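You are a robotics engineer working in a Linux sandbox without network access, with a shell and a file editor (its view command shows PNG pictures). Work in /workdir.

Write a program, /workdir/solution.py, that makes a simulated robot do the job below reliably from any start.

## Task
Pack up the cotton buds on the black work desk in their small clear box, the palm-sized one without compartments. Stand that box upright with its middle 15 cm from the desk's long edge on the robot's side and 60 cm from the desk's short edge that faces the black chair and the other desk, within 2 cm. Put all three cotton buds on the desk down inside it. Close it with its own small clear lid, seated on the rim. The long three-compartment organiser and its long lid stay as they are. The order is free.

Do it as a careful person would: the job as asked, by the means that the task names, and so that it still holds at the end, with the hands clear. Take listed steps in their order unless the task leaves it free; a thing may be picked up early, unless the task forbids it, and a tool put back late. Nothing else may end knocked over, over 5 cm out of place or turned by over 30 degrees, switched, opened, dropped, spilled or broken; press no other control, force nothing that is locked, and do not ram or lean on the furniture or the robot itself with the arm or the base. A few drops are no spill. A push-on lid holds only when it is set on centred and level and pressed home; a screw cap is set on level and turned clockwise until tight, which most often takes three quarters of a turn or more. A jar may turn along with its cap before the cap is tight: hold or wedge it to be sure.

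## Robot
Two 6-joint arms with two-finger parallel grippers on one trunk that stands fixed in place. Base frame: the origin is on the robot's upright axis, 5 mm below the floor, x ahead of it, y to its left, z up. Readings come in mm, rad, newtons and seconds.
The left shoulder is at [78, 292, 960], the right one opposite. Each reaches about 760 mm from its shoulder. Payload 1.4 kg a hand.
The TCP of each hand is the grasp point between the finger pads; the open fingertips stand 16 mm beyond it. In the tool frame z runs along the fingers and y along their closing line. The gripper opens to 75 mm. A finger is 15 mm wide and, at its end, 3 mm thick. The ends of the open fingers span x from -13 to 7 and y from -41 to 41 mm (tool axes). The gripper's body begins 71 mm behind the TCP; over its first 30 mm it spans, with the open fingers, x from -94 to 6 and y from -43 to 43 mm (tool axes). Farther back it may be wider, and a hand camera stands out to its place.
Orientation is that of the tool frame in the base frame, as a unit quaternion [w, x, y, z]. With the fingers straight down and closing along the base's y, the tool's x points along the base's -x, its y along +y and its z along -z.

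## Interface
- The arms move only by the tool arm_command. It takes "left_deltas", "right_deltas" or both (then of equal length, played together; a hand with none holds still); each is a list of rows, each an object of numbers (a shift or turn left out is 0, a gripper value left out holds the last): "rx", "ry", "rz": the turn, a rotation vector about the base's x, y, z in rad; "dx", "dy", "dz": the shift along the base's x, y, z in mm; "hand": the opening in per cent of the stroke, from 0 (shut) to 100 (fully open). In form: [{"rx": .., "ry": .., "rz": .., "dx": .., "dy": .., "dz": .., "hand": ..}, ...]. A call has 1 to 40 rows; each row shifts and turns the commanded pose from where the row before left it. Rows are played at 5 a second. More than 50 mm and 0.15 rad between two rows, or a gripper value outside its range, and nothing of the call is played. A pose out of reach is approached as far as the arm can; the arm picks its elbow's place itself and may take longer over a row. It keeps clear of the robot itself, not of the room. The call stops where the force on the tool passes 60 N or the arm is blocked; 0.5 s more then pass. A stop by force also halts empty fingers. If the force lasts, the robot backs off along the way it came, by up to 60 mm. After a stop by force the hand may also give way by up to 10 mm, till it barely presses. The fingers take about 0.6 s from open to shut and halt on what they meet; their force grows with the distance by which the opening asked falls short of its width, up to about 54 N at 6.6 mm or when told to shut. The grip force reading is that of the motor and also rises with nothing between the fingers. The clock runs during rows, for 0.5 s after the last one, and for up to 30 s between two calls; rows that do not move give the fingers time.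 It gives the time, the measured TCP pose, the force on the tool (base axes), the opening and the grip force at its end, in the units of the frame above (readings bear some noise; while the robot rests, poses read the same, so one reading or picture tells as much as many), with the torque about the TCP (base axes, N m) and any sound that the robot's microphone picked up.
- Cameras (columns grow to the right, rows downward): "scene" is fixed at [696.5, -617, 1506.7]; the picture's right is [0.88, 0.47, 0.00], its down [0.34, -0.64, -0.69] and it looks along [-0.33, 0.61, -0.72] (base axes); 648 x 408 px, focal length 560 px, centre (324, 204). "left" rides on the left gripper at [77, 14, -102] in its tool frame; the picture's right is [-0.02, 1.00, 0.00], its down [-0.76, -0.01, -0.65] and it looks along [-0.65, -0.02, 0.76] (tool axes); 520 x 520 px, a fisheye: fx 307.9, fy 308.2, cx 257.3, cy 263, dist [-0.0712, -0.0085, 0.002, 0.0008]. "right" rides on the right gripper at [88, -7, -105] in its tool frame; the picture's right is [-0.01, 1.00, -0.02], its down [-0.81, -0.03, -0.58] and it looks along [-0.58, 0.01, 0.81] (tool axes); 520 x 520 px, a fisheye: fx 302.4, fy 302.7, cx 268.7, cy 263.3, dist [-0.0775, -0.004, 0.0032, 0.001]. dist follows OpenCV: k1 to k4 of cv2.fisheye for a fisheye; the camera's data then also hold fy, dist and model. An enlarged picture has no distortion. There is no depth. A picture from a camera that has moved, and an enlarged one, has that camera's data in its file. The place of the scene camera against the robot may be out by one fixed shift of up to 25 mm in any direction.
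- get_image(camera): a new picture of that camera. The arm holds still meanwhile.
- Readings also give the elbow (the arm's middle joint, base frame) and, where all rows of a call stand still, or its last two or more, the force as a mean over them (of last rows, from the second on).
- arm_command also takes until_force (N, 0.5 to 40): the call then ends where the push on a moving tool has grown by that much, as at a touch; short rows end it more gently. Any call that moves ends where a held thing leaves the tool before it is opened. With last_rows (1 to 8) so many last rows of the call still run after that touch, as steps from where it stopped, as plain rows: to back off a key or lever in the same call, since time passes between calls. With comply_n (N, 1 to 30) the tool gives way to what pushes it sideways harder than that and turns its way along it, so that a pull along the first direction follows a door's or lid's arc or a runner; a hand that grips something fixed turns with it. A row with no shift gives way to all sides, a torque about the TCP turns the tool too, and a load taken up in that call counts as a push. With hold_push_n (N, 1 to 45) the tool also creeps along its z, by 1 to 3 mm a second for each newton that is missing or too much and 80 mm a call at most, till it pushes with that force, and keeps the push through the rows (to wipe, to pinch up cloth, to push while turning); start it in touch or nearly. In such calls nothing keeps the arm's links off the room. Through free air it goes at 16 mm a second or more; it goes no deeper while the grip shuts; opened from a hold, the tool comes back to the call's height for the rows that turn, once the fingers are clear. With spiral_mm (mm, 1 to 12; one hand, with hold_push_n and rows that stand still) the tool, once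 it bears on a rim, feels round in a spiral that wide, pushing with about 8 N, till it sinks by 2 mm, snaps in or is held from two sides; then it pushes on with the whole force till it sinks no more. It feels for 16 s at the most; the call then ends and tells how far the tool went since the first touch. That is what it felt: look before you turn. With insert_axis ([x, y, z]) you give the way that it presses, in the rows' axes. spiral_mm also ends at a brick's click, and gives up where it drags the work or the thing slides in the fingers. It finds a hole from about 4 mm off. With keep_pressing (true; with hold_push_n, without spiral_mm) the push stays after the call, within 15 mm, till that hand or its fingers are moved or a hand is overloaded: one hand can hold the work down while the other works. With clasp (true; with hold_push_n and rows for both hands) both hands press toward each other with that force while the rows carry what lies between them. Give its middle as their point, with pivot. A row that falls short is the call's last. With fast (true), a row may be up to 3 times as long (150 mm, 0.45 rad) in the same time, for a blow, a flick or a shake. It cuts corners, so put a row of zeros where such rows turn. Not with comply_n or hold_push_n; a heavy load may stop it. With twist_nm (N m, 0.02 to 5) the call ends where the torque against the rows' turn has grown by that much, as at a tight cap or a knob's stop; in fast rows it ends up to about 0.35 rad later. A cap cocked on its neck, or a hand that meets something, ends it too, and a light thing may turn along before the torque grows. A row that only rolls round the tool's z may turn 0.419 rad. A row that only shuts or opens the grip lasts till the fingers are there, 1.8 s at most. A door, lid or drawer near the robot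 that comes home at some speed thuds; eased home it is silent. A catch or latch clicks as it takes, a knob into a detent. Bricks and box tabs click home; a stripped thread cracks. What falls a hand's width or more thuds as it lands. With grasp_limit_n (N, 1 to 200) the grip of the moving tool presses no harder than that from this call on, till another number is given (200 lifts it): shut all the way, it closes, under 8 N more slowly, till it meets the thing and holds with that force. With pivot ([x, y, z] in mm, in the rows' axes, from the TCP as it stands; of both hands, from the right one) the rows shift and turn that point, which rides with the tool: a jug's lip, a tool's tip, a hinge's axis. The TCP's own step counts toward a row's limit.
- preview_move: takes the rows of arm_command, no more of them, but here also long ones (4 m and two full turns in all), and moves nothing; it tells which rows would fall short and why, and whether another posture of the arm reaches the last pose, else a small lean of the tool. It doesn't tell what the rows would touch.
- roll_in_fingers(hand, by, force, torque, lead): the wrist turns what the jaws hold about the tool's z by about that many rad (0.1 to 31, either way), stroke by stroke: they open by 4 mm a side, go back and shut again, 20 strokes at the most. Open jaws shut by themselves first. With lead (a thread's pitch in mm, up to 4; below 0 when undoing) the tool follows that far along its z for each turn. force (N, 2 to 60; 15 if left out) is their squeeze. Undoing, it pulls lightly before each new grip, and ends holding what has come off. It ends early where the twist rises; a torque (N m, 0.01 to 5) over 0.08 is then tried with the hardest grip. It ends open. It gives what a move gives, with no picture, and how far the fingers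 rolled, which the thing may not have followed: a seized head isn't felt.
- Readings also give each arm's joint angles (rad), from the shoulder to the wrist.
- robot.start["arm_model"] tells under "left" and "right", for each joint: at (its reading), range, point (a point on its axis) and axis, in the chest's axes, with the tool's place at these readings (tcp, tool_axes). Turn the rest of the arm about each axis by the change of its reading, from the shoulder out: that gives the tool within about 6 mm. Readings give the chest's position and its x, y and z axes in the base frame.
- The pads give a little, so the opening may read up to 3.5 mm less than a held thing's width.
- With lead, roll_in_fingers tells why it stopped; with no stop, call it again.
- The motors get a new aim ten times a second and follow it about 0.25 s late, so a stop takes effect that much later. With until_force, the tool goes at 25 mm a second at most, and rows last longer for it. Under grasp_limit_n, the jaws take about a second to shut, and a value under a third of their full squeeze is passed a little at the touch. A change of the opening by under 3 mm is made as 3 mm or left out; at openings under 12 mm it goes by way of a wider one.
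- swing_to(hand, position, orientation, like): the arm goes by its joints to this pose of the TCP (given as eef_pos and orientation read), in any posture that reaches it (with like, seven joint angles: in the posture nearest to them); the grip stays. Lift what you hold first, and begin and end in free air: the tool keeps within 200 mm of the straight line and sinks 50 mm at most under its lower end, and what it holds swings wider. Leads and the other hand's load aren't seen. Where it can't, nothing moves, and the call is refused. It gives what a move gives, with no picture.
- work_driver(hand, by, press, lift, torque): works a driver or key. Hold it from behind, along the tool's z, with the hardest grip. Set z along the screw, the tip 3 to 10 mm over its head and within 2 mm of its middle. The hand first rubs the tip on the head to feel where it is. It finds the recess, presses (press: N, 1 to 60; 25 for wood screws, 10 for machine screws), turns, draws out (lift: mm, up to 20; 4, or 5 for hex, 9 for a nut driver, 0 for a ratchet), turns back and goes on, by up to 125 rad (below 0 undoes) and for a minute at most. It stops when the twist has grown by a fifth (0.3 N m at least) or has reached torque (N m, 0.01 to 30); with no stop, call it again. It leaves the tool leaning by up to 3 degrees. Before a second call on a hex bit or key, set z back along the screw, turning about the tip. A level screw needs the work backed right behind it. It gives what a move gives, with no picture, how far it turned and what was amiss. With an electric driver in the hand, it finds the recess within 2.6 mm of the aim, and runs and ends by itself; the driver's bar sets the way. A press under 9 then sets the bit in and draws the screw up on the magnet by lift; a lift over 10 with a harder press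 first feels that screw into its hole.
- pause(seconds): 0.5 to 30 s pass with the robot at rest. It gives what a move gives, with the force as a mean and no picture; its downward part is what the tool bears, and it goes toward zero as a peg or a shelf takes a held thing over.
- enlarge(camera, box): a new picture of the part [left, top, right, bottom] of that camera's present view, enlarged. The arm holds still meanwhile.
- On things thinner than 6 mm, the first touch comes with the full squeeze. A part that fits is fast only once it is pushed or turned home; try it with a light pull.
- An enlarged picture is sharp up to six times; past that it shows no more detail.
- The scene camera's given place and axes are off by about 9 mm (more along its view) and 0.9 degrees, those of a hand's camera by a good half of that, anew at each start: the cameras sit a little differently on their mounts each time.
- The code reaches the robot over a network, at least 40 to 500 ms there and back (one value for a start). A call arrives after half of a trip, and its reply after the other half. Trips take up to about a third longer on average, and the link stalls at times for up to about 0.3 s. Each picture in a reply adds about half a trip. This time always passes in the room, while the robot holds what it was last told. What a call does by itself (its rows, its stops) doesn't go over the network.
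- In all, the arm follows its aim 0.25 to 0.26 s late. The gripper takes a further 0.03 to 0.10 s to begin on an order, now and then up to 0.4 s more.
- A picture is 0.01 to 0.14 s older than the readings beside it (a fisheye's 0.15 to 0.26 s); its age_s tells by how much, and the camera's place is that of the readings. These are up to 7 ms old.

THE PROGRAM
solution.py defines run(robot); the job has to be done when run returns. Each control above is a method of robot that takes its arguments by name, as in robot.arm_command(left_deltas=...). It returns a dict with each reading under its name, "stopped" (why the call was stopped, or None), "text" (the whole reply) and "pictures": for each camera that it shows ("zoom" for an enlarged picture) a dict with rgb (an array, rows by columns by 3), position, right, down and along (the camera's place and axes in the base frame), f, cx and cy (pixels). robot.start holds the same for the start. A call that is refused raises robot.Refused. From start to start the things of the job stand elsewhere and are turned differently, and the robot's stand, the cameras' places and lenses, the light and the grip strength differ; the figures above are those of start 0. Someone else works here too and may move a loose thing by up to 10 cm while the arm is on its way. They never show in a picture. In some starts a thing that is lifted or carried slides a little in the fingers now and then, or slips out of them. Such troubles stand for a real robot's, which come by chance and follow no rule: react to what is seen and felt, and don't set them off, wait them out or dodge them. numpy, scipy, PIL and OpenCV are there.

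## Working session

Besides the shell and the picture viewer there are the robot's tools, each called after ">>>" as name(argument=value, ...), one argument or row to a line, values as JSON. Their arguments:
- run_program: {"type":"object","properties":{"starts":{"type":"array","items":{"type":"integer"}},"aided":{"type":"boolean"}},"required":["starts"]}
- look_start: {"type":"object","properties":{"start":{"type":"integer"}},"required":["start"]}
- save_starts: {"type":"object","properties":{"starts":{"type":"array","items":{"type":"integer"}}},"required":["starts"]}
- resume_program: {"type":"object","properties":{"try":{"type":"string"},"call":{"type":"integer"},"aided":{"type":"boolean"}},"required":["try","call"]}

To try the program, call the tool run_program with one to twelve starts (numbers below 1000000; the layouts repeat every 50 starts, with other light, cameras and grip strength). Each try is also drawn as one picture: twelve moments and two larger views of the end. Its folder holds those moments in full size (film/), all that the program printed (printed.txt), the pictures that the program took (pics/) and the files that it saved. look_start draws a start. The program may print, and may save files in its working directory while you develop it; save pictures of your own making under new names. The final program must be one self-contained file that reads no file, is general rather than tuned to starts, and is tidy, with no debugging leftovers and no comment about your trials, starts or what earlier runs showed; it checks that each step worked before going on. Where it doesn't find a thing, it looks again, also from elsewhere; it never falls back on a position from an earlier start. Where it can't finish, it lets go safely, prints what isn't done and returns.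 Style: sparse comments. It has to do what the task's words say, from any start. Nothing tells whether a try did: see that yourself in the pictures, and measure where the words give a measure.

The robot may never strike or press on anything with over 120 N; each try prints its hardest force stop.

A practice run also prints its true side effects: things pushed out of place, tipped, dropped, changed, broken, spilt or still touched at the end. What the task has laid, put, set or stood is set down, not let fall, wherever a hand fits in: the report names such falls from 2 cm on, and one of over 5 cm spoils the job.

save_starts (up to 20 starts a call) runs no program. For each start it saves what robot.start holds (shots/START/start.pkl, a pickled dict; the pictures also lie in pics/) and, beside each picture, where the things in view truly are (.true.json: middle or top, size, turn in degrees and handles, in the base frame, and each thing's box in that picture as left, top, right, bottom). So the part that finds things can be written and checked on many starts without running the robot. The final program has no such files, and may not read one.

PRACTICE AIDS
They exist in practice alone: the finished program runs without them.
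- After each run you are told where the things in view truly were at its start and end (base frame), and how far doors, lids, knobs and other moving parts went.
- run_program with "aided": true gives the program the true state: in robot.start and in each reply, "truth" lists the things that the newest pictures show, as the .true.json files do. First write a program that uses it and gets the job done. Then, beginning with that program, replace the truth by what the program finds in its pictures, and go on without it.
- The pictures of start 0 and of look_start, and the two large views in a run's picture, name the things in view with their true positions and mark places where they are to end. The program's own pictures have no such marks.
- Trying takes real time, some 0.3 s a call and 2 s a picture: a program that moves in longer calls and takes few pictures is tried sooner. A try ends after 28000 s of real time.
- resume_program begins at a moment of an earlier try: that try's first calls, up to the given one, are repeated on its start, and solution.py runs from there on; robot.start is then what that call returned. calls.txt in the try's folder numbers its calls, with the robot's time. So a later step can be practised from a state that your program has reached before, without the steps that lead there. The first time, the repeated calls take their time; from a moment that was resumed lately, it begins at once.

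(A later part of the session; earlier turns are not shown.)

```bash
cd /workdir && cat tmp/judge.py && cmp solution.py dev/tidy134.py && echo same && python3 tmp/judge.py <<'EOF'
1002 501 2 762 4 | 710 -6 752 -92 | 498 -10 758 497 7 758 497 -2 758 | 502 2 772 -176
1003 466 77 764 8 | 681 106 754 -84 | 464 60 760 461 84 760 462 77 760 | 466 77 773 8
1004 477 20 758 -56 | 682 13 748 -94 | 465 6 754 487 21 754 480 17 754 | 477 19 767 124
1005 454 48 765 2 | 664 75 755 -85 | 453 41 761 451 52 761 452 32 761 | 454 49 775 2
1006 446 -29 752 -52 | 655 -34 742 -96 | 437 -41 748 460 -24 748 452 -30 748 | 446 -28 762 -52
1007 463 -23 759 -7 | 670 -20 749 -93 | 459 -27 755 462 -2 755 458 -46 755 | 463 -22 769 173
1008 497 37 758 1 | 706 50 748 -89 | 493 30 754 492 57 754 493 39 754 | 497 37 768 -179
1009 445 111 758 -7 | 652 134 748 -86 | 439 99 754 442 120 754 441 113 754 | 445 112 767 -7
1010 526 -46 751 -10 | 733 -52 741 -95 | 519 -64 747 523 -40 747 521 -51 747 | 527 -45 760 170
1011 507 83 770 4 | 716 99 760 -88 | 503 79 766 501 104 766 503 87 766 | 507 83 779 -176
1012 440 45 760 -6 | 650 59 750 -89 | 434 25 756 438 52 756 437 42 756 | 441 46 769 -6
1014 534 32 768 -15 | 736 21 758 -95 | 528 26 764 530 35 764 523 11 764 | 534 33 777 165
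EOF
```

```text
"""lines: start | box x y z yaw | desk x y z yaw | 3 x bud x y z | lid x y z yaw"""
import sys,json,glob,numpy as np
size=next(t for f in sorted(glob.glob('shots/*/pics/*scene.true.json'))[:1] for t in (lambda j: j if isinstance(j,list) else next(v for v in j.values() if isinstance(v,list)))(json.load(open(f))) if t['name']=='work desk')['size']
for l in sys.stdin:
    if not l.strip(): continue
    v=np.array(l.replace('|',' ').split(),float); B,D,U,L=v[1:5],v[5:9],v[9:18].reshape(3,3),v[18:22]
    ax=lambda a:np.array([[np.cos(a),np.sin(a)],[-np.sin(a),np.cos(a)]])
    p=ax(np.radians(D[3]))@(B[:2]-D[:2]); short,long_=size[0]/2-p[0],size[1]/2+p[1]
    e=np.hypot(short-600,long_-150); e2=np.hypot(short-596.5,long_-146)
    ins=sum(np.all(abs(ax(np.radians(B[3]))@(u[:2]-B[:2]))<(12,29)) and u[2]<B[2]+2 for u in U)
    rel=L[:3]-B[:3]; dy=(L[3]-B[3]+90)%180-90
    ok=max(e,e2)<=20 and ins==3 and abs(rel[:2]).max()<=1 and 9<=rel[2]<=10 and abs(dy)<=1 and 9<=B[2]-D[2]<=11
    print(int(v[0]),'OK ' if ok else 'BAD','edges %.0f %.0f off %.0f (mark %.0f)'%(long_,short,e,e2),'buds',ins,'lid',rel,dy)
same
1002 OK  edges 147 607 off 8 (mark 11) buds 3 lid [ 1.  0. 10.] 0.0
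1003 OK  edges 139 600 off 11 (mark 8) buds 3 lid [0. 0. 9.] 0.0
1004 OK  edges 151 599 off 1 (mark 6) buds 3 lid [ 0. -1.  9.] 0.0
1005 OK  edges 144 598 off 6 (mark 2) buds 3 lid [ 0.  1. 10.] 0.0
1006 OK  edges 148 590 off 11 (mark 7) buds 3 lid [ 0.  1. 10.] 0.0
1007 OK  edges 149 593 off 7 (mark 5) buds 3 lid [ 0.  1. 10.] 0.0
1008 OK  edges 147 597 off 4 (mark 1) buds 3 lid [ 0.  0. 10.] 0.0
1009 OK  edges 148 598 off 3 (mark 2) buds 3 lid [0. 1. 9.] 0.0
1010 OK  edges 149 594 off 6 (mark 4) buds 3 lid [1. 1. 9.] 0.0
1011 OK  edges 147 598 off 4 (mark 1) buds 3 lid [0. 0. 9.] 0.0
1012 OK  edges 146 596 off 6 (mark 0) buds 3 lid [1. 1. 9.] 0.0
1014 OK  edges 154 600 off 4 (mark 8) buds 3 lid [0. 1. 9.] 0.0
```

>>> run_program(
  starts=[1015,1016,1017,1018,1019,1020,1021,1028,1029,1030,1032,1041],
)

```text
start 1015: the program ran to its end; ended at 621 s after 247 calls; force stops 0; side effects: none; picture: runs/135_start1015/film.png
truly, at the start (base frame, mm): cotton bud box middle [457.0, -186.0, 753.0], turned 7.0 degrees; work desk top [646.0, 149.0, 743.0], turned -86.0 degrees; cotton bud middle [426.0, 229.0, 745.0], turned -56.0 degrees; cotton bud middle [307.0, 52.0, 745.0], turned 101.0 degrees; cotton bud middle [634.0, 254.0, 745.0], turned 102.0 degrees; cotton bud box lid middle [533.0, 9.0, 748.0], turned 26.0 degrees
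truly, at the end (base frame, mm): cotton bud box middle [442.0, 119.0, 753.0], turned 8.0 degrees; work desk top [646.0, 149.0, 743.0], turned -86.0 degrees; cotton bud middle [441.0, 107.0, 749.0], turned 8.0 degrees; cotton bud middle [436.0, 133.0, 749.0], turned 6.0 degrees; cotton bud middle [437.0, 120.0, 749.0], turned -173.0 degrees; cotton bud box lid middle [442.0, 119.0, 763.0], turned 8.0 degrees; sixty second key middle [573.0, 600.0, 833.0], slid to -0.0 (shut 0.0, open 2.0); practice tile middle [574.0, 449.0, 748.0], turned 21.0 degrees; nail lamp middle [604.0, 644.0, 788.0], turned -86.0 degrees
truly, parts that move: sixty second key slides from 0 (shut) to 2 (open) mm: -0 at the start, -0 to -0 on the way, -0 at the end; thirty second key slides from 0 (shut) to 2 (open) mm: -0 at the start, -0 to -0 on the way, -0 at the end

start 1016: the program ran to its end; ended at 983 s after 344 calls; force stops 0; side effects: none; picture: runs/135_start1016/film.png
truly, at the start (base frame, mm): cotton bud box middle [462.0, -169.0, 769.0], turned -1.0 degrees; work desk top [697.0, 145.0, 759.0], turned -86.0 degrees; cotton bud middle [402.0, 329.0, 761.0], turned 38.0 degrees; cotton bud middle [376.0, 91.0, 761.0], turned -75.0 degrees; cotton bud middle [608.0, 137.0, 761.0], turned 154.0 degrees; cotton bud box lid middle [524.0, -73.0, 764.0], turned 94.0 degrees
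truly, at the end (base frame, mm): cotton bud box middle [487.0, 122.0, 769.0], turned 10.0 degrees; work desk top [697.0, 145.0, 759.0], turned -86.0 degrees; cotton bud middle [482.0, 122.0, 765.0], turned 9.0 degrees; cotton bud middle [487.0, 98.0, 765.0], turned 10.0 degrees; cotton bud middle [485.0, 109.0, 765.0], turned -172.0 degrees; cotton bud box lid middle [487.0, 122.0, 779.0], turned 10.0 degrees; sixty second key middle [624.0, 595.0, 849.0], slid to -0.0 (shut 0.0, open 2.0); practice tile middle [612.0, 443.0, 764.0], turned -18.0 degrees
truly, parts that move: sixty second key slides from 0 (shut) to 2 (open) mm: -0 at the start, -0 to -0 on the way, -0 at the end; thirty second key slides from 0 (shut) to 2 (open) mm: -0 at the start, -0 to -0 on the way, -0 at the end

start 1017: the program ran to its end; ended at 613 s after 251 calls; force stops 0; side effects: none; picture: runs/135_start1017/film.png
truly, at the start (base frame, mm): cotton bud box middle [405.0, -206.0, 759.0], turned 1.0 degrees; work desk top [639.0, 141.0, 749.0], turned -84.0 degrees; cotton bud middle [408.0, 309.0, 751.0], turned -114.0 degrees; cotton bud middle [353.0, -100.0, 751.0], turned -76.0 degrees; cotton bud middle [559.0, 142.0, 751.0], turned -9.0 degrees; cotton bud box lid middle [589.0, 38.0, 753.0], turned 153.0 degrees
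truly, at the end (base frame, mm): cotton bud box middle [433.0, 107.0, 759.0], turned 10.0 degrees; work desk top [639.0, 141.0, 749.0], turned -84.0 degrees; cotton bud middle [430.0, 98.0, 755.0], turned -170.0 degrees; cotton bud middle [425.0, 130.0, 755.0], turned -170.0 degrees; cotton bud middle [429.0, 109.0, 755.0], turned 10.0 degrees; cotton bud box lid middle [433.0, 106.0, 768.0], turned -170.0 degrees; sixty second key middle [551.0, 589.0, 839.0], slid to -0.0 (shut 0.0, open 2.0); nail lamp middle [581.0, 634.0, 794.0], turned -84.0 degrees; practice tile middle [606.0, 466.0, 754.0], turned 2.0 degrees
truly, parts that move: sixty second key slides from 0 (shut) to 2 (open) mm: -0 at the start, -0 to -0 on the way, -0 at the end; thirty second key slides from 0 (shut) to 2 (open) mm: -0 at the start, -0 to -0 on the way, -0 at the end

start 1018: the program ran to its end; ended at 617 s after 215 calls; force stops 0; side effects: none; picture: runs/135_start1018/film.png
truly, at the start (base frame, mm): cotton bud box middle [422.0, 20.0, 769.0], turned 8.0 degrees; work desk top [708.0, 151.0, 759.0], turned -86.0 degrees; cotton bud middle [408.0, 299.0, 761.0], turned 129.0 degrees; cotton bud middle [375.0, 103.0, 761.0], turned 116.0 degrees; cotton bud middle [541.0, 387.0, 761.0], turned 0.0 degrees; cotton bud box lid middle [485.0, -90.0, 764.0], turned 141.0 degrees; practice tile middle [636.0, 441.0, 764.0], turned 54.0 degrees; sixty second key middle [635.0, 601.0, 849.0], slid to -0.0 (shut 0.0, open 2.0)
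truly, at the end (base frame, mm): cotton bud box middle [500.0, 125.0, 769.0], turned 3.0 degrees; work desk top [708.0, 151.0, 759.0], turned -86.0 degrees; cotton bud middle [496.0, 133.0, 765.0], turned -177.0 degrees; cotton bud middle [497.0, 107.0, 765.0], turned -177.0 degrees; cotton bud middle [496.0, 120.0, 765.0], turned 3.0 degrees; cotton bud box lid middle [501.0, 125.0, 779.0], turned -177.0 degrees; practice tile middle [636.0, 441.0, 764.0], turned 54.0 degrees
truly, parts that move: sixty second key slides from 0 (shut) to 2 (open) mm: -0 at the start, -0 to -0 on the way, -0 at the end; thirty second key slides from 0 (shut) to 2 (open) mm: -0 at the start, -0 to -0 on the way, -0 at the end

start 1019: the program ran to its end; ended at 685 s after 261 calls; force stops 0; side effects: none; picture: runs/135_start1019/film.png
truly, at the start (base frame, mm): cotton bud box middle [441.0, -56.0, 768.0], turned 6.0 degrees; work desk top [696.0, 48.0, 758.0], turned -89.0 degrees; cotton bud middle [363.0, 189.0, 760.0], turned -132.0 degrees; cotton bud middle [369.0, 2.0, 760.0], turned -15.0 degrees; cotton bud middle [580.0, 159.0, 760.0], turned -103.0 degrees; cotton bud box lid middle [596.0, -133.0, 763.0], turned -51.0 degrees; practice tile middle [627.0, 329.0, 763.0], turned -28.0 degrees
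truly, at the end (base frame, mm): cotton bud box middle [487.0, 38.0, 768.0], turned -7.0 degrees; work desk top [696.0, 48.0, 758.0], turned -89.0 degrees; cotton bud middle [484.0, 19.0, 764.0], turned 177.0 degrees; cotton bud middle [486.0, 43.0, 764.0], turned -6.0 degrees; cotton bud middle [483.0, 33.0, 764.0], turned -5.0 degrees; cotton bud box lid middle [487.0, 38.0, 778.0], turned -7.0 degrees; sixty second key middle [647.0, 502.0, 848.0], slid to -0.0 (shut 0.0, open 2.0); thirty second key middle [645.0, 586.0, 848.0], slid to -0.0 (shut 0.0, open 2.0); practice tile middle [627.0, 329.0, 763.0], turned -28.0 degrees; nail lamp middle [680.0, 545.0, 803.0], turned -89.0 degrees
truly, parts that move: sixty second key slides from 0 (shut) to 2 (open) mm: -0 at the start, -0 to -0 on the way, -0 at the end; thirty second key slides from 0 (shut) to 2 (open) mm: -0 at the start, -0 to -0 on the way, -0 at the end

start 1020: the program ran to its end; ended at 742 s after 295 calls; force stops 0; side effects: none; picture: runs/135_start1020/film.png
truly, at the start (base frame, mm): cotton bud box middle [382.0, -318.0, 769.0], turned -6.0 degrees; work desk top [690.0, -3.0, 759.0], turned -95.0 degrees; cotton bud middle [402.0, 227.0, 761.0], turned -176.0 degrees; cotton bud middle [395.0, -194.0, 761.0], turned -4.0 degrees; cotton bud middle [477.0, 161.0, 761.0], turned -106.0 degrees; cotton bud box lid middle [586.0, -252.0, 763.0], turned 125.0 degrees
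truly, at the end (base frame, mm): cotton bud box middle [480.0, 6.0, 769.0], turned -58.0 degrees; work desk top [690.0, -3.0, 759.0], turned -95.0 degrees; cotton bud middle [462.0, -10.0, 765.0], turned 122.0 degrees; cotton bud middle [482.0, 3.0, 765.0], turned -58.0 degrees; cotton bud middle [475.0, -2.0, 765.0], turned -58.0 degrees; cotton bud box lid middle [480.0, 6.0, 778.0], turned 122.0 degrees; sixty second key middle [691.0, 454.0, 849.0], slid to -0.0 (shut 0.0, open 2.0); thirty second key middle [699.0, 537.0, 849.0], slid to -0.0 (shut 0.0, open 2.0)
truly, parts that move: sixty second key slides from 0 (shut) to 2 (open) mm: -0 at the start, -0 to -0 on the way, -0 at the end; thirty second key slides from 0 (shut) to 2 (open) mm: -0 at the start, -0 to -0 on the way, -0 at the end

start 1021: the program ran to its end; ended at 691 s after 269 calls; force stops 0; side effects: none; picture: runs/135_start1021/film.png
truly, at the start (base frame, mm): cotton bud box middle [442.0, -271.0, 768.0], turned -5.0 degrees; work desk top [699.0, 34.0, 758.0], turned -93.0 degrees; cotton bud middle [409.0, 229.0, 760.0], turned 145.0 degrees; cotton bud middle [368.0, -177.0, 760.0], turned -118.0 degrees; cotton bud middle [576.0, 229.0, 760.0], turned 117.0 degrees; cotton bud box lid middle [631.0, 31.0, 762.0], turned -153.0 degrees
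truly, at the end (base frame, mm): cotton bud box middle [490.0, 27.0, 768.0], turned 2.0 degrees; work desk top [699.0, 34.0, 758.0], turned -93.0 degrees; cotton bud middle [488.0, 19.0, 764.0], turned -179.0 degrees; cotton bud middle [485.0, 44.0, 764.0], turned -179.0 degrees; cotton bud middle [487.0, 32.0, 764.0], turned -179.0 degrees; cotton bud box lid middle [490.0, 28.0, 777.0], turned -178.0 degrees; sixty second key middle [682.0, 490.0, 848.0], slid to -0.0 (shut 0.0, open 2.0); practice tile middle [639.0, 346.0, 763.0], turned -40.0 degrees; thirty second key middle [687.0, 573.0, 848.0], slid to -0.0 (shut 0.0, open 2.0)
truly, parts that move: sixty second key slides from 0 (shut) to 2 (open) mm: -0 at the start, -0 to -0 on the way, -0 at the end; thirty second key slides from 0 (shut) to 2 (open) mm: -0 at the start, -0 to -0 on the way, -0 at the end

start 1028: the program ran to its end; ended at 640 s after 195 calls; force stops 0; side effects: none; picture: runs/135_start1028/film.png
truly, at the start (base frame, mm): cotton bud box middle [524.0, -59.0, 769.0], turned 2.0 degrees; work desk top [719.0, 25.0, 759.0], turned -92.0 degrees; cotton bud middle [463.0, 207.0, 761.0], turned 115.0 degrees; cotton bud middle [420.0, 58.0, 761.0], turned -23.0 degrees; cotton bud middle [644.0, 276.0, 761.0], turned -120.0 degrees; cotton bud box lid middle [689.0, -66.0, 764.0], turned -83.0 degrees
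truly, at the end (base frame, mm): cotton bud box middle [444.0, -37.0, 769.0], turned -2.0 degrees; work desk top [719.0, 25.0, 759.0], turned -92.0 degrees; cotton bud middle [463.0, 207.0, 761.0], turned 115.0 degrees; cotton bud middle [420.0, 58.0, 761.0], turned -23.0 degrees; cotton bud middle [644.0, 276.0, 761.0], turned -120.0 degrees; cotton bud box lid middle [689.0, -66.0, 764.0], turned -83.0 degrees; practice tile middle [650.0, 360.0, 764.0], turned 20.0 degrees
truly, parts that move: sixty second key slides from 0 (shut) to 2 (open) mm: -0 at the start, -0 to -0 on the way, -0 at the end; thirty second key slides from 0 (shut) to 2 (open) mm: -0 at the start, -0 to -0 on the way, -0 at the end
Stopped, as the box was not found. Not done: putting the buds in; closing the box; standing the box at its place

start 1029: the program ran to its end; ended at 613 s after 244 calls; force stops 0; side effects: none; picture: runs/135_start1029/film.png
truly, at the start (base frame, mm): cotton bud box middle [389.0, -180.0, 755.0], turned 7.0 degrees; work desk top [660.0, 112.0, 745.0], turned -84.0 degrees; cotton bud middle [433.0, 275.0, 747.0], turned -111.0 degrees; cotton bud middle [331.0, 59.0, 747.0], turned -34.0 degrees; cotton bud middle [598.0, 291.0, 747.0], turned 172.0 degrees; cotton bud box lid middle [572.0, -117.0, 750.0], turned 170.0 degrees
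truly, at the end (base frame, mm): cotton bud box middle [456.0, 84.0, 755.0], turned 2.0 degrees; work desk top [660.0, 112.0, 745.0], turned -84.0 degrees; cotton bud middle [453.0, 65.0, 751.0], turned -175.0 degrees; cotton bud middle [451.0, 90.0, 751.0], turned 3.0 degrees; cotton bud middle [452.0, 78.0, 751.0], turned -175.0 degrees; cotton bud box lid middle [456.0, 83.0, 765.0], turned -178.0 degrees; practice tile middle [527.0, 425.0, 750.0], turned -10.0 degrees; sixty second key middle [572.0, 560.0, 835.0], slid to -0.0 (shut 0.0, open 2.0); nail lamp middle [602.0, 605.0, 790.0], turned -84.0 degrees
truly, parts that move: sixty second key slides from 0 (shut) to 2 (open) mm: -0 at the start, -0 to -0 on the way, -0 at the end; thirty second key slides from 0 (shut) to 2 (open) mm: -0 at the start, -0 to -0 on the way, -0 at the end

start 1030: the program ran to its end; ended at 1008 s after 366 calls; force stops 0; side effects: none; picture: runs/135_start1030/film.png
truly, at the start (base frame, mm): cotton bud box middle [433.0, -176.0, 763.0], turned 4.0 degrees; work desk top [726.0, 54.0, 753.0], turned -90.0 degrees; cotton bud middle [590.0, 241.0, 755.0], turned -29.0 degrees; cotton bud middle [387.0, 4.0, 755.0], turned 169.0 degrees; cotton bud middle [442.0, 221.0, 755.0], turned 94.0 degrees; cotton bud box lid middle [663.0, -105.0, 757.0], turned 7.0 degrees
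truly, at the end (base frame, mm): cotton bud box middle [520.0, 37.0, 763.0], turned -63.0 degrees; work desk top [726.0, 54.0, 753.0], turned -90.0 degrees; cotton bud middle [514.0, 29.0, 759.0], turned -61.0 degrees; cotton bud middle [524.0, 34.0, 759.0], turned 119.0 degrees; cotton bud middle [502.0, 23.0, 759.0], turned 116.0 degrees; cotton bud box lid middle [520.0, 37.0, 772.0], turned -63.0 degrees; practice tile middle [650.0, 372.0, 758.0], turned 10.0 degrees
truly, parts that move: sixty second key slides from 0 (shut) to 2 (open) mm: -0 at the start, -0 to -0 on the way, -0 at the end; thirty second key slides from 0 (shut) to 2 (open) mm: -0 at the start, -0 to -0 on the way, -0 at the end

start 1032: the program ran to its end; ended at 888 s after 348 calls; force stops 0; side effects: bud on the floor; picture: runs/135_start1032/film.png
truly, at the start (base frame, mm): cotton bud box middle [453.0, -89.0, 753.0], turned 1.0 degrees; work desk top [739.0, 105.0, 743.0], turned -89.0 degrees; cotton bud middle [396.0, 123.0, 745.0], turned 9.0 degrees; cotton bud middle [466.0, 5.0, 745.0], turned -138.0 degrees; cotton bud middle [506.0, 331.0, 745.0], turned 95.0 degrees; cotton bud box lid middle [677.0, -94.0, 748.0], turned 60.0 degrees
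truly, at the end (base frame, mm): cotton bud box middle [471.0, -53.0, 753.0], turned 2.0 degrees; work desk top [739.0, 105.0, 743.0], turned -89.0 degrees; cotton bud middle [475.0, -65.0, 749.0], turned -179.0 degrees; cotton bud middle [472.0, -45.0, 749.0], turned 2.0 degrees; cotton bud box lid middle [677.0, -94.0, 748.0], turned 60.0 degrees; sixty second key middle [691.0, 559.0, 833.0], slid to -0.0 (shut 0.0, open 2.0)
truly, parts that move: sixty second key slides from 0 (shut) to 2 (open) mm: -0 at the start, -0 to -0 on the way, -0 at the end; thirty second key slides from 0 (shut) to 2 (open) mm: -0 at the start, -0 to -0 on the way, -0 at the end
Stopped, as a bud was not found. Not done: putting the buds in; closing the box; standing the box at its place

start 1041: the program ran to its end; ended at 747 s after 288 calls; force stops 0; side effects: none; picture: runs/135_start1041/film.png
truly, at the start (base frame, mm): cotton bud box middle [416.0, -212.0, 762.0], turned 6.0 degrees; work desk top [738.0, 45.0, 752.0], turned -89.0 degrees; cotton bud middle [579.0, 167.0, 754.0], turned 84.0 degrees; cotton bud middle [503.0, -110.0, 754.0], turned -63.0 degrees; cotton bud middle [741.0, 125.0, 754.0], turned -118.0 degrees; cotton bud box lid middle [632.0, 1.0, 756.0], turned -121.0 degrees
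truly, at the end (base frame, mm): cotton bud box middle [533.0, 20.0, 762.0], turned 4.0 degrees; work desk top [738.0, 45.0, 752.0], turned -89.0 degrees; cotton bud middle [529.0, 19.0, 758.0], turned -178.0 degrees; cotton bud middle [527.0, 43.0, 758.0], turned 4.0 degrees; cotton bud middle [528.0, 32.0, 758.0], turned 4.0 degrees; cotton bud box lid middle [533.0, 20.0, 771.0], turned 4.0 degrees; sixty second key middle [687.0, 499.0, 842.0], slid to -0.0 (shut 0.0, open 2.0); thirty second key middle [685.0, 583.0, 842.0], slid to -0.0 (shut 0.0, open 2.0)
truly, parts that move: sixty second key slides from 0 (shut) to 2 (open) mm: -0 at the start, -0 to -0 on the way, -0 at the end; thirty second key slides from 0 (shut) to 2 (open) mm: -0 at the start, -0 to -0 on the way, -0 at the end
```

```bash
cd /workdir && ls runs/135_start1028 && cat runs/135_start1028/printed.txt && ls runs/135_start1028/pics | wc -l && cut -c1-220 runs/135_start1028/calls.txt | head -200
```

```text
calls.txt
film
film.png
pics
printed.txt
solution.py
Stopped, as the box was not found. Not done: putting the buds in; closing the box; standing the box at its place
182
1 4.2 s arm_command
2 5.6 s arm_command
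3 5.8 s enlarge
4 6.0 s enlarge
5 7.9 s arm_command
6 8.0 s enlarge
7 12.5 s arm_command
8 16.7 s arm_command
9 18.1 s arm_command
10 18.2 s enlarge
11 18.4 s enlarge
12 20.3 s arm_command
13 20.5 s enlarge
14 25.0 s arm_command
15 25.1 s get_image
16 34.0 s arm_command
17 34.1 s enlarge
18 39.0 s arm_command
19 39.1 s enlarge
20 44.7 s arm_command
21 44.8 s enlarge
22 52.5 s arm_command
23 52.6 s enlarge
24 58.4 s arm_command
25 58.5 s enlarge
26 64.2 s arm_command
27 64.3 s get_image
28 68.2 s arm_command
29 68.3 s get_image
30 74.0 s arm_command
31 74.2 s get_image
32 79.3 s arm_command
33 85.7 s arm_command
34 85.8 s get_image
35 92.0 s arm_command
36 92.1 s enlarge
37 93.2 s get_image
38 102.5 s arm_command
39 102.6 s enlarge
40 108.2 s arm_command
41 108.3 s enlarge
42 116.0 s arm_command
43 116.2 s enlarge
44 122.6 s arm_command
45 122.7 s enlarge
46 124.0 s enlarge
47 131.2 s arm_command
48 131.3 s enlarge
49 132.2 s enlarge
50 138.0 s arm_command
51 138.1 s enlarge
52 139.5 s get_image
53 143.6 s enlarge
54 143.9 s enlarge
55 144.3 s enlarge
56 150.2 s arm_command
57 150.3 s enlarge
58 156.3 s arm_command
59 156.4 s enlarge
60 160.1 s arm_command
61 163.9 s arm_command
62 170.1 s arm_command
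63 171.7 s arm_command
64 173.1 s arm_command
65 175.1 s arm_command
66 178.8 s arm_command
67 181.2 s arm_command
68 182.6 s arm_command
69 184.8 s arm_command
70 188.7 s arm_command
71 188.8 s enlarge
72 192.4 s arm_command
73 192.5 s enlarge
74 193.4 s enlarge
75 199.5 s arm_command
76 205.9 s arm_command
77 206.1 s enlarge
78 211.4 s arm_command
79 211.5 s enlarge
80 219.1 s arm_command
81 219.2 s enlarge
82 224.5 s arm_command
83 224.7 s enlarge
84 232.3 s arm_command
85 237.7 s arm_command
86 237.8 s get_image
87 242.5 s arm_command
88 242.7 s enlarge
89 248.9 s arm_command
90 249.2 s enlarge
91 257.2 s arm_command
92 257.4 s enlarge
93 265.0 s arm_command
94 265.1 s get_image
95 272.1 s arm_command
96 272.2 s enlarge
97 278.5 s arm_command
98 278.6 s enlarge
99 286.6 s arm_command
100 286.8 s enlarge
101 292.6 s arm_command
102 292.7 s enlarge
103 298.5 s arm_command
104 298.7 s enlarge
105 306.5 s arm_command
106 306.6 s enlarge
107 313.2 s arm_command
108 313.3 s enlarge
109 314.5 s get_image
110 324.0 s arm_command
111 324.1 s enlarge
112 329.7 s arm_command
113 329.9 s enlarge
114 337.7 s arm_command
115 337.8 s enlarge
116 343.3 s arm_command
117 343.4 s get_image
118 348.8 s arm_command
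119 348.9 s get_image
120 356.1 s arm_command
121 360.1 s arm_command
122 360.2 s get_image
123 365.9 s arm_command
124 371.3 s arm_command
125 371.4 s get_image
126 377.7 s arm_command
127 382.9 s arm_command
128 383.1 s get_image
129 390.0 s arm_command
130 395.6 s arm_command
131 395.7 s enlarge
132 401.4 s arm_command
133 401.6 s enlarge
134 409.5 s arm_command
135 409.6 s enlarge
136 416.2 s arm_command
137 420.8 s arm_command
138 420.9 s enlarge
139 426.8 s arm_command
140 426.9 s enlarge
141 435.5 s arm_command
142 435.6 s enlarge
143 441.4 s arm_command
144 441.5 s enlarge
145 447.4 s arm_command
146 447.5 s enlarge
147 456.3 s arm_command
148 456.4 s enlarge
149 462.2 s arm_command
150 462.3 s get_image
151 468.0 s arm_command
152 473.1 s arm_command
153 473.2 s get_image
154 479.9 s arm_command
155 480.0 s enlarge
156 486.3 s arm_command
157 486.4 s enlarge
158 494.8 s arm_command
159 494.9 s enlarge
160 504.1 s arm_command
161 504.2 s get_image
162 512.0 s arm_command
163 517.4 s arm_command
164 517.5 s get_image
165 524.8 s arm_command
166 529.9 s arm_command
167 530.0 s get_image
168 537.2 s arm_command
169 542.8 s arm_command
170 542.9 s get_image
171 549.0 s arm_command
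172 549.1 s get_image
173 556.6 s arm_command
174 562.1 s arm_command
175 562.2 s get_image
176 568.0 s arm_command
177 568.2 s get_image
178 575.0 s arm_command
179 580.1 s arm_command
180 580.2 s get_image
181 586.7 s arm_command
182 592.4 s arm_command
183 592.5 s get_image
184 599.4 s arm_command
185 599.5 s enlarge
186 605.8 s arm_command
187 605.9 s enlarge
188 614.4 s arm_command
189 614.5 s enlarge
190 621.5 s arm_command
191 627.4 s arm_command
192 627.5 s get_image
193 633.5 s arm_command
194 633.7 s get_image
195 639.8 s arm_command
```

View /workdir/runs/135_start1028/film.png

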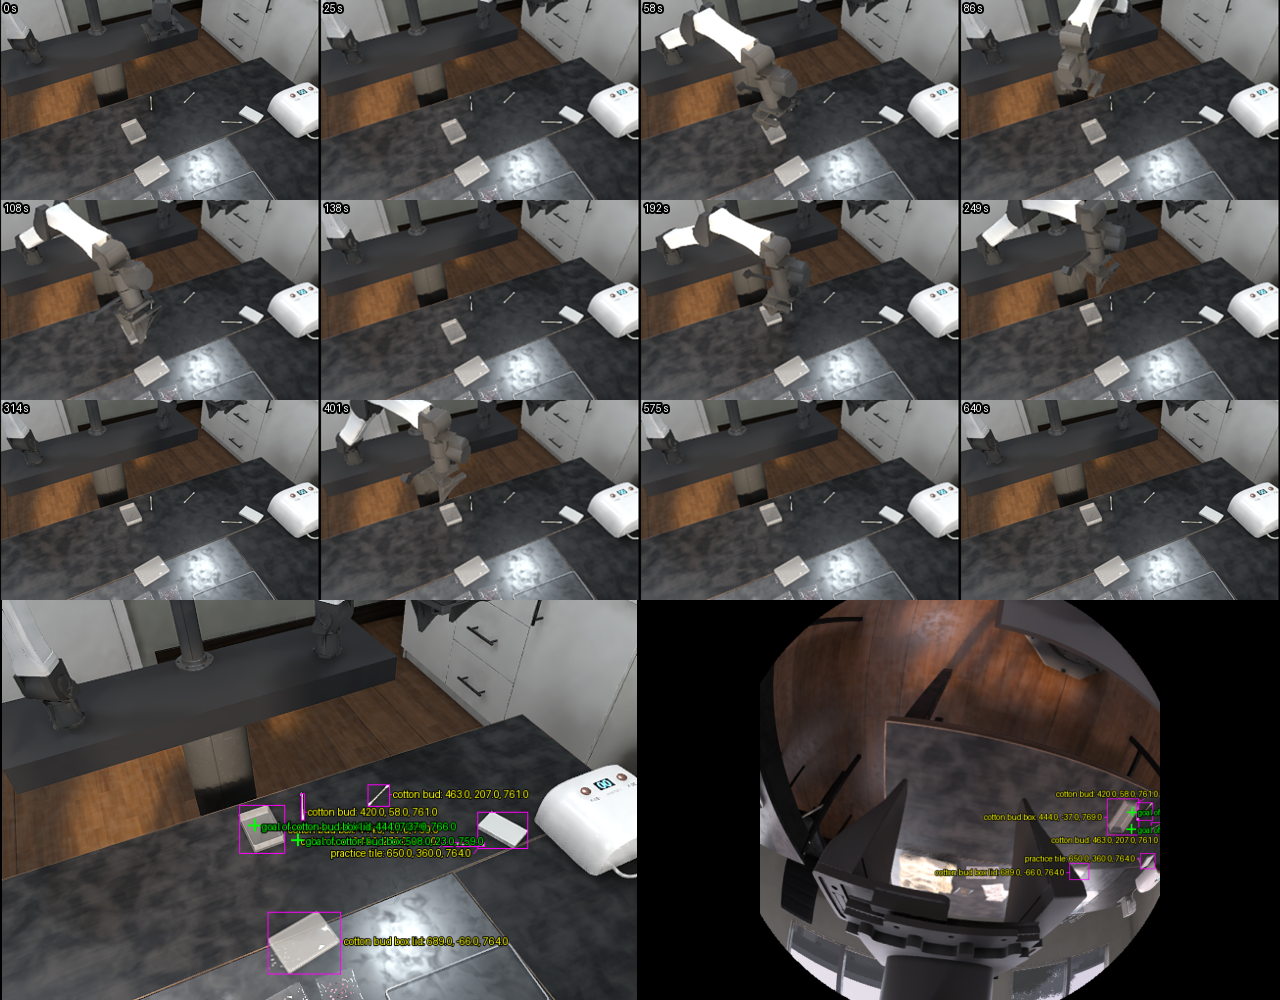

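```bash
cd /workdir && wc -l dev/*.py && cat build.sh && cat dev/final.py && cat dev/world.py
```

```text
   370 dev/arm.py
    72 dev/base.py
    19 dev/ds.py
    44 dev/e10.py
    64 dev/e11.py
    14 dev/e12.py
    10 dev/e13.py
    54 dev/e14.py
    13 dev/e15.py
    20 dev/e16.py
    30 dev/e17.py
    28 dev/e18.py
    29 dev/e19.py
    29 dev/e2.py
    17 dev/e20.py
    26 dev/e21.py
    48 dev/e22.py
    28 dev/e23.py
     5 dev/e24.py
    16 dev/e25.py
    25 dev/e26.py
    22 dev/e27.py
     5 dev/e28.py
    30 dev/e29.py
    32 dev/e3.py
    15 dev/e30.py
    31 dev/e31.py
     6 dev/e32.py
    13 dev/e33.py
    19 dev/e34.py
     5 dev/e34post.py
     1 dev/e34pre.py
    11 dev/e35.py
    35 dev/e36.py
    32 dev/e37.py
     5 dev/e38.py
    24 dev/e39.py
    30 dev/e4.py
     6 dev/e40.py
    57 dev/e5.py
    44 dev/e6.py
    17 dev/e7.py
    47 dev/e8.py
    31 dev/e9.py
    18 dev/final.py
    49 dev/geo.py
   530 dev/job.py
   516 dev/job104.py
   522 dev/job113.py
   522 dev/job122.py
   529 dev/job126.py
   418 dev/job38.py
   429 dev/job47.py
   476 dev/job53.py
   451 dev/job55.py
   466 dev/job58.py
   477 dev/job65.py
   485 dev/job67.py
   502 dev/job72.py
   518 dev/job76.py
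     1 dev/old.py
    44 dev/rec.py
    13 dev/stop.py
  1593 dev/tidy113.py
  1600 dev/tidy126.py
  1601 dev/tidy134.py
  1489 dev/tidy61.py
  1589 dev/tidy76.py
   426 dev/vis.py
   406 dev/vis67.py
   284 dev/world.py
   283 dev/world122.py
   260 dev/world67.py
    41 dev/x.py
 18017 total
#!/bin/bash
# usage: build.sh part... ; development build with the call recorder
cd /workdir/dev; cat geo.py vis.py arm.py world.py "$@" | grep -v '#dev$' | sed 's/^def run(robot)/def _run(robot)/' > ../solution.py; cat rec.py >> ../solution.py; python3 -m py_compile ../solution.py
"""Builds the tidy solution from the development parts."""
import ast, re, sys
parts = [open('/workdir/dev/%s.py' % n).read() for n in ('geo', 'vis', 'arm', 'world', 'job')]
src = ''.join(parts)
lines = [l for l in src.split('\n') if not l.endswith('#dev') and not l.endswith('#dbg')]
src = '\n'.join(lines)
drop = set()
for node in ast.walk(ast.parse(src)):
    if isinstance(node, ast.Expr) and isinstance(node.value, ast.Call) and getattr(node.value.func, 'id', '') in ('dbg', 'show', 'rel', 'state'):
        drop |= set(range(node.lineno, node.end_lineno + 1))
    if isinstance(node, ast.Assign) and getattr(node.targets[0], 'attr', '') == 'dbg':
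        drop |= set(range(node.lineno, node.end_lineno + 1))
for k in sorted(drop):
    assert re.match(r'\s*(dbg|show|rel|state)\(|\s*\w+\.dbg =', lines[k - 1]), lines[k - 1]
src = '\n'.join(l for k, l in enumerate(lines, 1) if k not in drop)
src = src.replace("        self.misfit = np.sqrt(surprise @ weight @ surprise)\n        if self.misfit > gate:", "        if surprise @ weight @ surprise > gate ** 2:")
head = '"""Packs the three cotton buds into their clear box, closes it and stands it at its place on the desk."""\n'
open(sys.argv[1] if len(sys.argv) > 1 else '/workdir/solution.py', 'w').write(head + src)
from arm import *  #dev


WORK_ZONE = np.array([(240., -480.), (800., 520.)])
LOOKOUTS = [(450, -250), (450, 0), (450, 250), (620, -150), (620, 100), (600, 330)]
ROLLS = (0., 1.4, -1.4)
TRIM = 3.  # The long edge's wood-coloured trim looks like the floor.
GOAL = (150. - TRIM, 600., 0.)
FLOOR, SEATED = 4., 15.


class World:
    """What is known about the desk and the things on it, and how to look for them."""

    def __init__(self, robot):
        self.belief = Belief()
        self.belief.set('desk', 750., [15])
        self.arms = self.left, self.right = [Arm(robot, self.belief, name) for name in ('left', 'right')]
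        self.scene = Scene(robot, self.belief)
        self.studied, self.buds, self.packed, self.misses = [], [], [], 0
        self.lid_lifted, self.lid_rest = False, np.eye(4)

    @property
    def desk(self):
        return self.belief['desk'][0]

    @property
    def lid_raised(self):
        return self.lid_rest[2, 3] > 0

    def place(self, name):
        x, y, yaw = self.belief[name]
        return flat(x, y, self.desk, yaw) @ (self.lid_rest if name == 'lid' else np.eye(4))

    def assume(self, shell, T, doubt=30.):
        self.belief.set(shell.name, (*T[:2, 3], yaw_of(T)), (doubt, doubt, doubt / 60))

    def nearest(self, P):
        return min(self.arms, key=lambda arm: arm.distance(P))

    def move(self, arm, T, opening=None, within=None):
        """Moves an empty hand clear over all things, with the other arm out of the way."""
        (self.left if arm is self.right else self.right).park()
        far = np.linalg.norm(T[:2, 3] - arm.pose[:2, 3]) > 200
        arm.go(T, self.desk + (130 if far else 65), opening, within)

    def peer(self, P, distance, roll=0., arm=None):
        """Brings a hand camera over P and returns its arm, or None if that is out of reach."""
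        arm = arm or self.nearest(P)
        T = arm.vantage(np.array([P[0], P[1], self.desk]), distance, roll)
        if T is None:
            return None
        self.move(arm, T, STROKE)
        return arm

    def overview(self):
        """The fixed camera, with the arms out of its view and its pose corrected by the open box."""
        for arm in self.arms:
            arm.park()
        if self.studied and not self.lid_lifted:
            self.sight(self.scene, BOX, 55)
        return self.scene

    def lookouts(self, near=None):
        """Yields one camera after another, each set to see a part of the desk."""
        for roll in ROLLS[:2] if near is not None else ():
            if arm := self.peer(near, 320, roll):
                yield arm
        yield self.overview()
        for roll, P in product(ROLLS, np.array(LOOKOUTS)):
            if arm := self.peer(P, 330, roll):
                yield arm

    def chart(self, camera, z, step):
        view = camera.look()
        radius = 1000 if camera is self.scene else 330
        return Map(view, z, *np.clip([view.eye[:2] - radius, view.eye[:2] + radius], *WORK_ZONE), step)

    def take_in(self, camera, shell, view, T, info, score):
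        """Corrects the belief with the pose T that was fitted in the view, unless the two disagree."""
        floor = np.diag(np.square([.25, .25, .4, .005, .005, .003])) * max(1, 1 + 30 * (0.7 - score)) ** 2
        root = np.linalg.cholesky(inv(inv(info + 1e-6 * np.eye(6)) + floor)).T
        back = inv(T) @ view.T
        return self.belief.update(camera.states + [shell.name, 'desk'],
                                  lambda: root @ untwist(back @ inv(camera.eye()) @ self.place(shell.name)), 5)

    def recognise_loose_lid(self, view, T, reach):
        """Fits of a lid that may lie on the desk at T, lie on the box or lean on it, likeliest first."""
        def rank(fit):
            x, y, z = apply(inv(box), fit[0][:3, 3])
            just_the_box = np.hypot(x, y) < 15 and (z < 6 or fit[0][2, 2] < 0.985)
            return fit[2] + 0.15 * (12 < z < 22) + 0.025 * min(0, z + 1) - 0.3 * just_the_box
        box = self.place('box')
        to_box = (box - T)[:3, 3]
        near = BOX.gap(box, [T[:3, 3]]) < 90
        starts = [(T, 0.05), (shifted(T, (SEATED + 1) * UP), 0.2 if near else 0.05)]
        if near and np.linalg.norm(to_box) > 35:
            starts.append((shifted(T, 10 * UP, 0.3 * np.cross(unit(to_box), UP)), 0.1))
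        return sorted((fit for S, slant in starts for fit in recognise(view, LID, S, reach, slant)), key=rank)[::-1]

    def sight(self, camera, shell, reach=15., unknown=False):
        """Looks for the shell within reach (mm) of its believed place and corrects the belief. Returns the score."""
        T = self.place(shell.name)
        view = camera.look(apply(T, shell.points), reach + 6)
        if view is None:
            return 0
        on_desk = flat(*T[:2, 3], self.desk, yaw_of(T))
        loose = shell is LID and self.lid_lifted
        fits = self.recognise_loose_lid(view, on_desk, reach) if loose else recognise(view, shell, on_desk, reach)
        if not fits:
            dbg('see', camera.name, shell.name, 'NOT')
            return 0
        S, info, score = fits[0]
        rest = inv(flat(*S[:2, 3], self.desk, yaw_of(S))) @ S
        raised = loose and rest[2, 3] > 6
        dbg('see', camera.name, shell.name, score, (S - T)[:2, 3], untwist(rest)[2:5] * (1, 57, 57))
        if shell is LID and is_speckled(view, S):
            return 0
        if (unknown or loose) and not raised and not tells_apart(view, shell, S, score):
            return 0
        if shell is LID:
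            self.lid_rest = rest if raised else np.eye(4)
        if raised or S[:2, 0] @ T[:2, 0] < 0 or not self.take_in(camera, shell, view, S, info, score):
            dbg('   moved', self.belief.misfit)
            self.assume(shell, S)
            if not raised and not self.take_in(camera, shell, view, S, info, score):
                self.assume(shell, T)
                return 0
        dbg('   misfit', self.belief.misfit, 'err', err(self, shell))
        return score

    def inspect(self, shell, distance, reach, arm=None, unknown=False):
        """Tries to sight the shell from several sides; returns the arm that looked at it, or None."""
        P = self.place(shell.name)[:3, 3]
        arm = arm or self.nearest(P)
        if any(self.peer(P, distance, roll, arm) and self.sight(arm, shell, reach, unknown) for roll in ROLLS):
            return arm
        # On shiny ground the flat lid may show only from the fixed camera's side.
        return arm if shell is LID and self.sight(self.overview(), shell, reach, True) else None

    def find(self, shell):
        """Searches the desk for the shell till a closer look confirms it."""
        near = self.place(shell.name)[:3, 3] if shell.name in self.belief else None
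        refuted = []
        for camera in self.lookouts(near):
            for score, T in match_shell(self.chart(camera, self.desk, 2.5), shell, 4):
                dbg('cand', camera.name, shell.name, score, T[:2, 3], np.degrees(yaw_of(T)))
                if score > 0.5 and sum(np.linalg.norm(T[:2, 3] - P) < 35 for P in refuted) < 2:
                    self.assume(shell, T, 50)
                    if self.inspect(shell, 280, 55, unknown=True):
                        return
                    refuted.append(T[:2, 3])
        raise GiveUp(f'the {shell.name} was not found')

    def locate(self, shell, arm=None):
        """Takes a close look at the shell, after a search if it is gone. Returns the arm that looks at it."""
        if seer := self.inspect(shell, 190, 22, arm):
            return seer
        self.find(shell)
        if seer := self.inspect(shell, 190, 22) or self.inspect(shell, 280, 22):
            return seer
        raise Setback(f'the {shell.name} was lost from sight')

    def study(self, arm, shell):
        """Sees the shell from several sides, which also calibrates the arm."""
        views = zip((0., 1.2, -1.2, 0.), (260, 200, 200, 170), (50, 30, 30, 15))
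        return sum(bool(self.peer(self.place(shell.name)[:3, 3], distance, roll, arm)) and self.sight(arm, shell, reach)
                   for roll, distance, reach in views) >= 2

    def sight_edge(self, arm, view, axis, P, reach):
        """Takes in the desk's long (axis 0) or short (1) edge, if it shows within reach of where it is expected."""
        m = Map(view, self.desk, P[:2] - 120 - reach, P[:2] + 120 + reach, 2.)
        local = apply(inv(self.place('corner')), m.P)
        allowed = abs(local[..., axis]) < reach
        if axis:
            allowed &= abs(local[..., 0] - 120) < 110
        points = find_edge(m, axis, allowed)
        if points is None:
            dbg('no edge', axis)
            return False
        rays = (points - view.eye) @ view.T[:3, :3]

        def residual():
            eye = inv(self.place('corner')) @ arm.eye()
            d = rays @ eye[:3, :3].T
            return (eye[axis, 3] - d[:, axis] * eye[2, 3] / d[:, 2]) / 2
        ok = self.belief.update(arm.states + ['corner', 'desk'], residual, 5)
        dbg('edge', axis, ok, self.belief.misfit, 'goal err', err(self, None))
        return ok

    def measure_desk(self):
        """Finds the desk's corner on the chair's side, and confirms it by its edges abreast of the goal."""
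        def confirm(arm, axis, spot):
            Q = apply(self.place('corner'), spot)
            views = (arm.look() for roll in ROLLS if self.peer(Q, 220, roll, arm))
            return any(self.sight_edge(arm, view, axis, Q, 50) for view in views)
        arm = self.right
        for y, roll in product((-470, -360, -580), ROLLS):
            P = np.array([380., y])
            self.belief.set('corner', (330, -550, 0), (100, 200, 0.1))
            if self.peer(P, 330, roll, arm):
                view = arm.look()
                if (self.sight_edge(arm, view, 0, P, 130) and self.sight_edge(arm, view, 1, P, 200)
                        and confirm(arm, 1, (GOAL[0], 0, 0)) and confirm(arm, 0, (0, GOAL[1] - 100, 0))):
                    confirm(self.left, 0, (0, GOAL[1], 0))
                    return
        raise GiveUp("the desk's edges were not found")

    @property
    def goal(self):
        return apply(self.place('corner'), GOAL)

    def sight_bud(self, camera, T, reach):
        """Pose of the loose bud within reach (mm) of T, or None."""
        T = flat(*T[:2, 3], self.desk + 2, yaw_of(T))
        view = camera.look(apply(T, BUD_ENDS), reach + 22)
        if view is None:
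            return None
        m = Map(view, T[2, 3], T[:2, 3] - 60 - reach, T[:2, 3] + 60 + reach, 1.5)
        guesses = sorted((S for _, S in match_buds(m, 3)), key=lambda S: np.linalg.norm(S - T))
        fits = (fit_bud(view, S) for S in guesses + [T])
        alone = (S for S, score in fits if score > 0.3)
        crowded = (spanning(ends) for S in guesses[:1] for ends, whole in buds_around(view, S) if whole)
        bud = next((S for S in chain(alone, crowded) if BOX.gap(self.place('box'), [S[:3, 3]]) > 0), None)
        dbg('bud', camera.name, None if bud is None else buderr(apply(bud, BUD_ENDS)))
        return bud

    def find_buds(self, count, near=None):
        """Searches till that many buds are known to lie outside the box."""
        def is_new(T):
            return all(np.linalg.norm((T - B)[:2, 3]) > (30 if abs(T[:2, 0] @ B[:2, 0]) > 0.95 else 12)
                       for B in self.buds)
        for camera in self.lookouts(near):
            for score, T in match_buds(self.chart(camera, self.desk + 2, 1.5)):
                if score > 0.25 and is_new(T) and BOX.gap(self.place('box'), [T[:3, 3]]) > 0:
                    dbg('budcand', score, T[:2, 3])
                    T = self.sight_bud(camera, T, 8)
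                    if T is not None and is_new(T):
                        self.buds.append(T)
                    if len(self.buds) >= count:
                        return

    def look_inside(self, arm):
        """Poses, in the box's frame, of the buds in it. An end is up on the rim if it seems to lie beyond a wall,
        or if it is the near end of a foreshortened bud."""
        box, buds = self.place('box'), []
        view = arm.look(apply(box, BOX.points), 10)
        for ends, _ in buds_around(view, shifted(box, (FLOOR + 2) * UP)):
            ends, eye = apply(inv(box), ends), apply(inv(box), view.eye)
            on_rim = np.any(abs(ends[:, :2]) > BOX.size[:2] / 2 - 0.5, axis=1, keepdims=True)
            if not on_rim.any() and np.linalg.norm(ends[1] - ends[0]) < BUD_LENGTH - 2 - self.misses / 2:
                on_rim[np.argmin(np.linalg.norm(ends - eye, axis=1))] = True
            buds.append(spanning(ends + on_rim * (eye - ends) * (BOX.size[2] - FLOOR) / (eye[2] - FLOOR)))
        return [T for T in buds if BOX.gap(np.eye(4), [T[:3, 3]]) == 0][:3]

    def count_packed(self, arm=None):
        """Looks into the box and notes the buds that lie down in it. Returns those that lean on its rim."""
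        arm = self.locate(BOX, arm)
        buds = self.look_inside(arm)
        for roll in ROLLS[1:]:
            if len(buds) >= len(self.packed):
                break
            if self.peer(self.place('box')[:3, 3], 190, roll, arm) and self.sight(arm, BOX):
                buds = max(buds, self.look_inside(arm), key=len)
        self.packed = [self.place('box') @ T for T in buds if T[2, 3] < FLOOR + 5]
        dbg('PACKED', len(self.packed), len(buds), [np.r_[T[:3, 3], yaw_of(T)] for T in buds]); show('cotton bud', 'cotton bud box')
        return [self.place('box') @ T for T in buds if T[2, 3] >= FLOOR + 5]

    def lie_of_lid(self, arm):
        """Whether the lid lies level on its seat, and the ends and long sides toward which it slopes down."""
        fits = {score: self.place('lid') for roll in ROLLS if self.peer(self.place('lid')[:3, 3], 190, roll, arm)
                and (score := self.sight(arm, LID, 6)) and self.lid_raised}
        if not fits:
            raise Setback('the lid was lost from sight')
        seen = [T for score, T in fits.items() if score > max(fits) - 0.08]
        normal, middle = np.median(seen, axis=0)[:3, 2:].T
        slope = np.median([np.ptp(apply(T, LID.footprint)[:, 2]) for T in seen])
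        self.assume(LID, frame(seen[-1][:3, :3], middle), 3)
        ground = flat(*middle[:2], self.desk, yaw_of(seen[-1]))
        self.lid_rest = inv(ground) @ frame(rot(np.cross(UP, normal)) @ ground[:3, :3], middle)
        dbg('LIE', slope, self.lid_rest[2, 3], normal * 57)
        ends, sides = ([d for d in (axis, -axis) if d @ normal > 0.03] for axis in ground[:3, :2].T)
        seated = len(fits) > 1 and slope < 2.8 and self.lid_rest[2, 3] < SEATED + 3 and not ends + sides
        return seated, ends, sides
```

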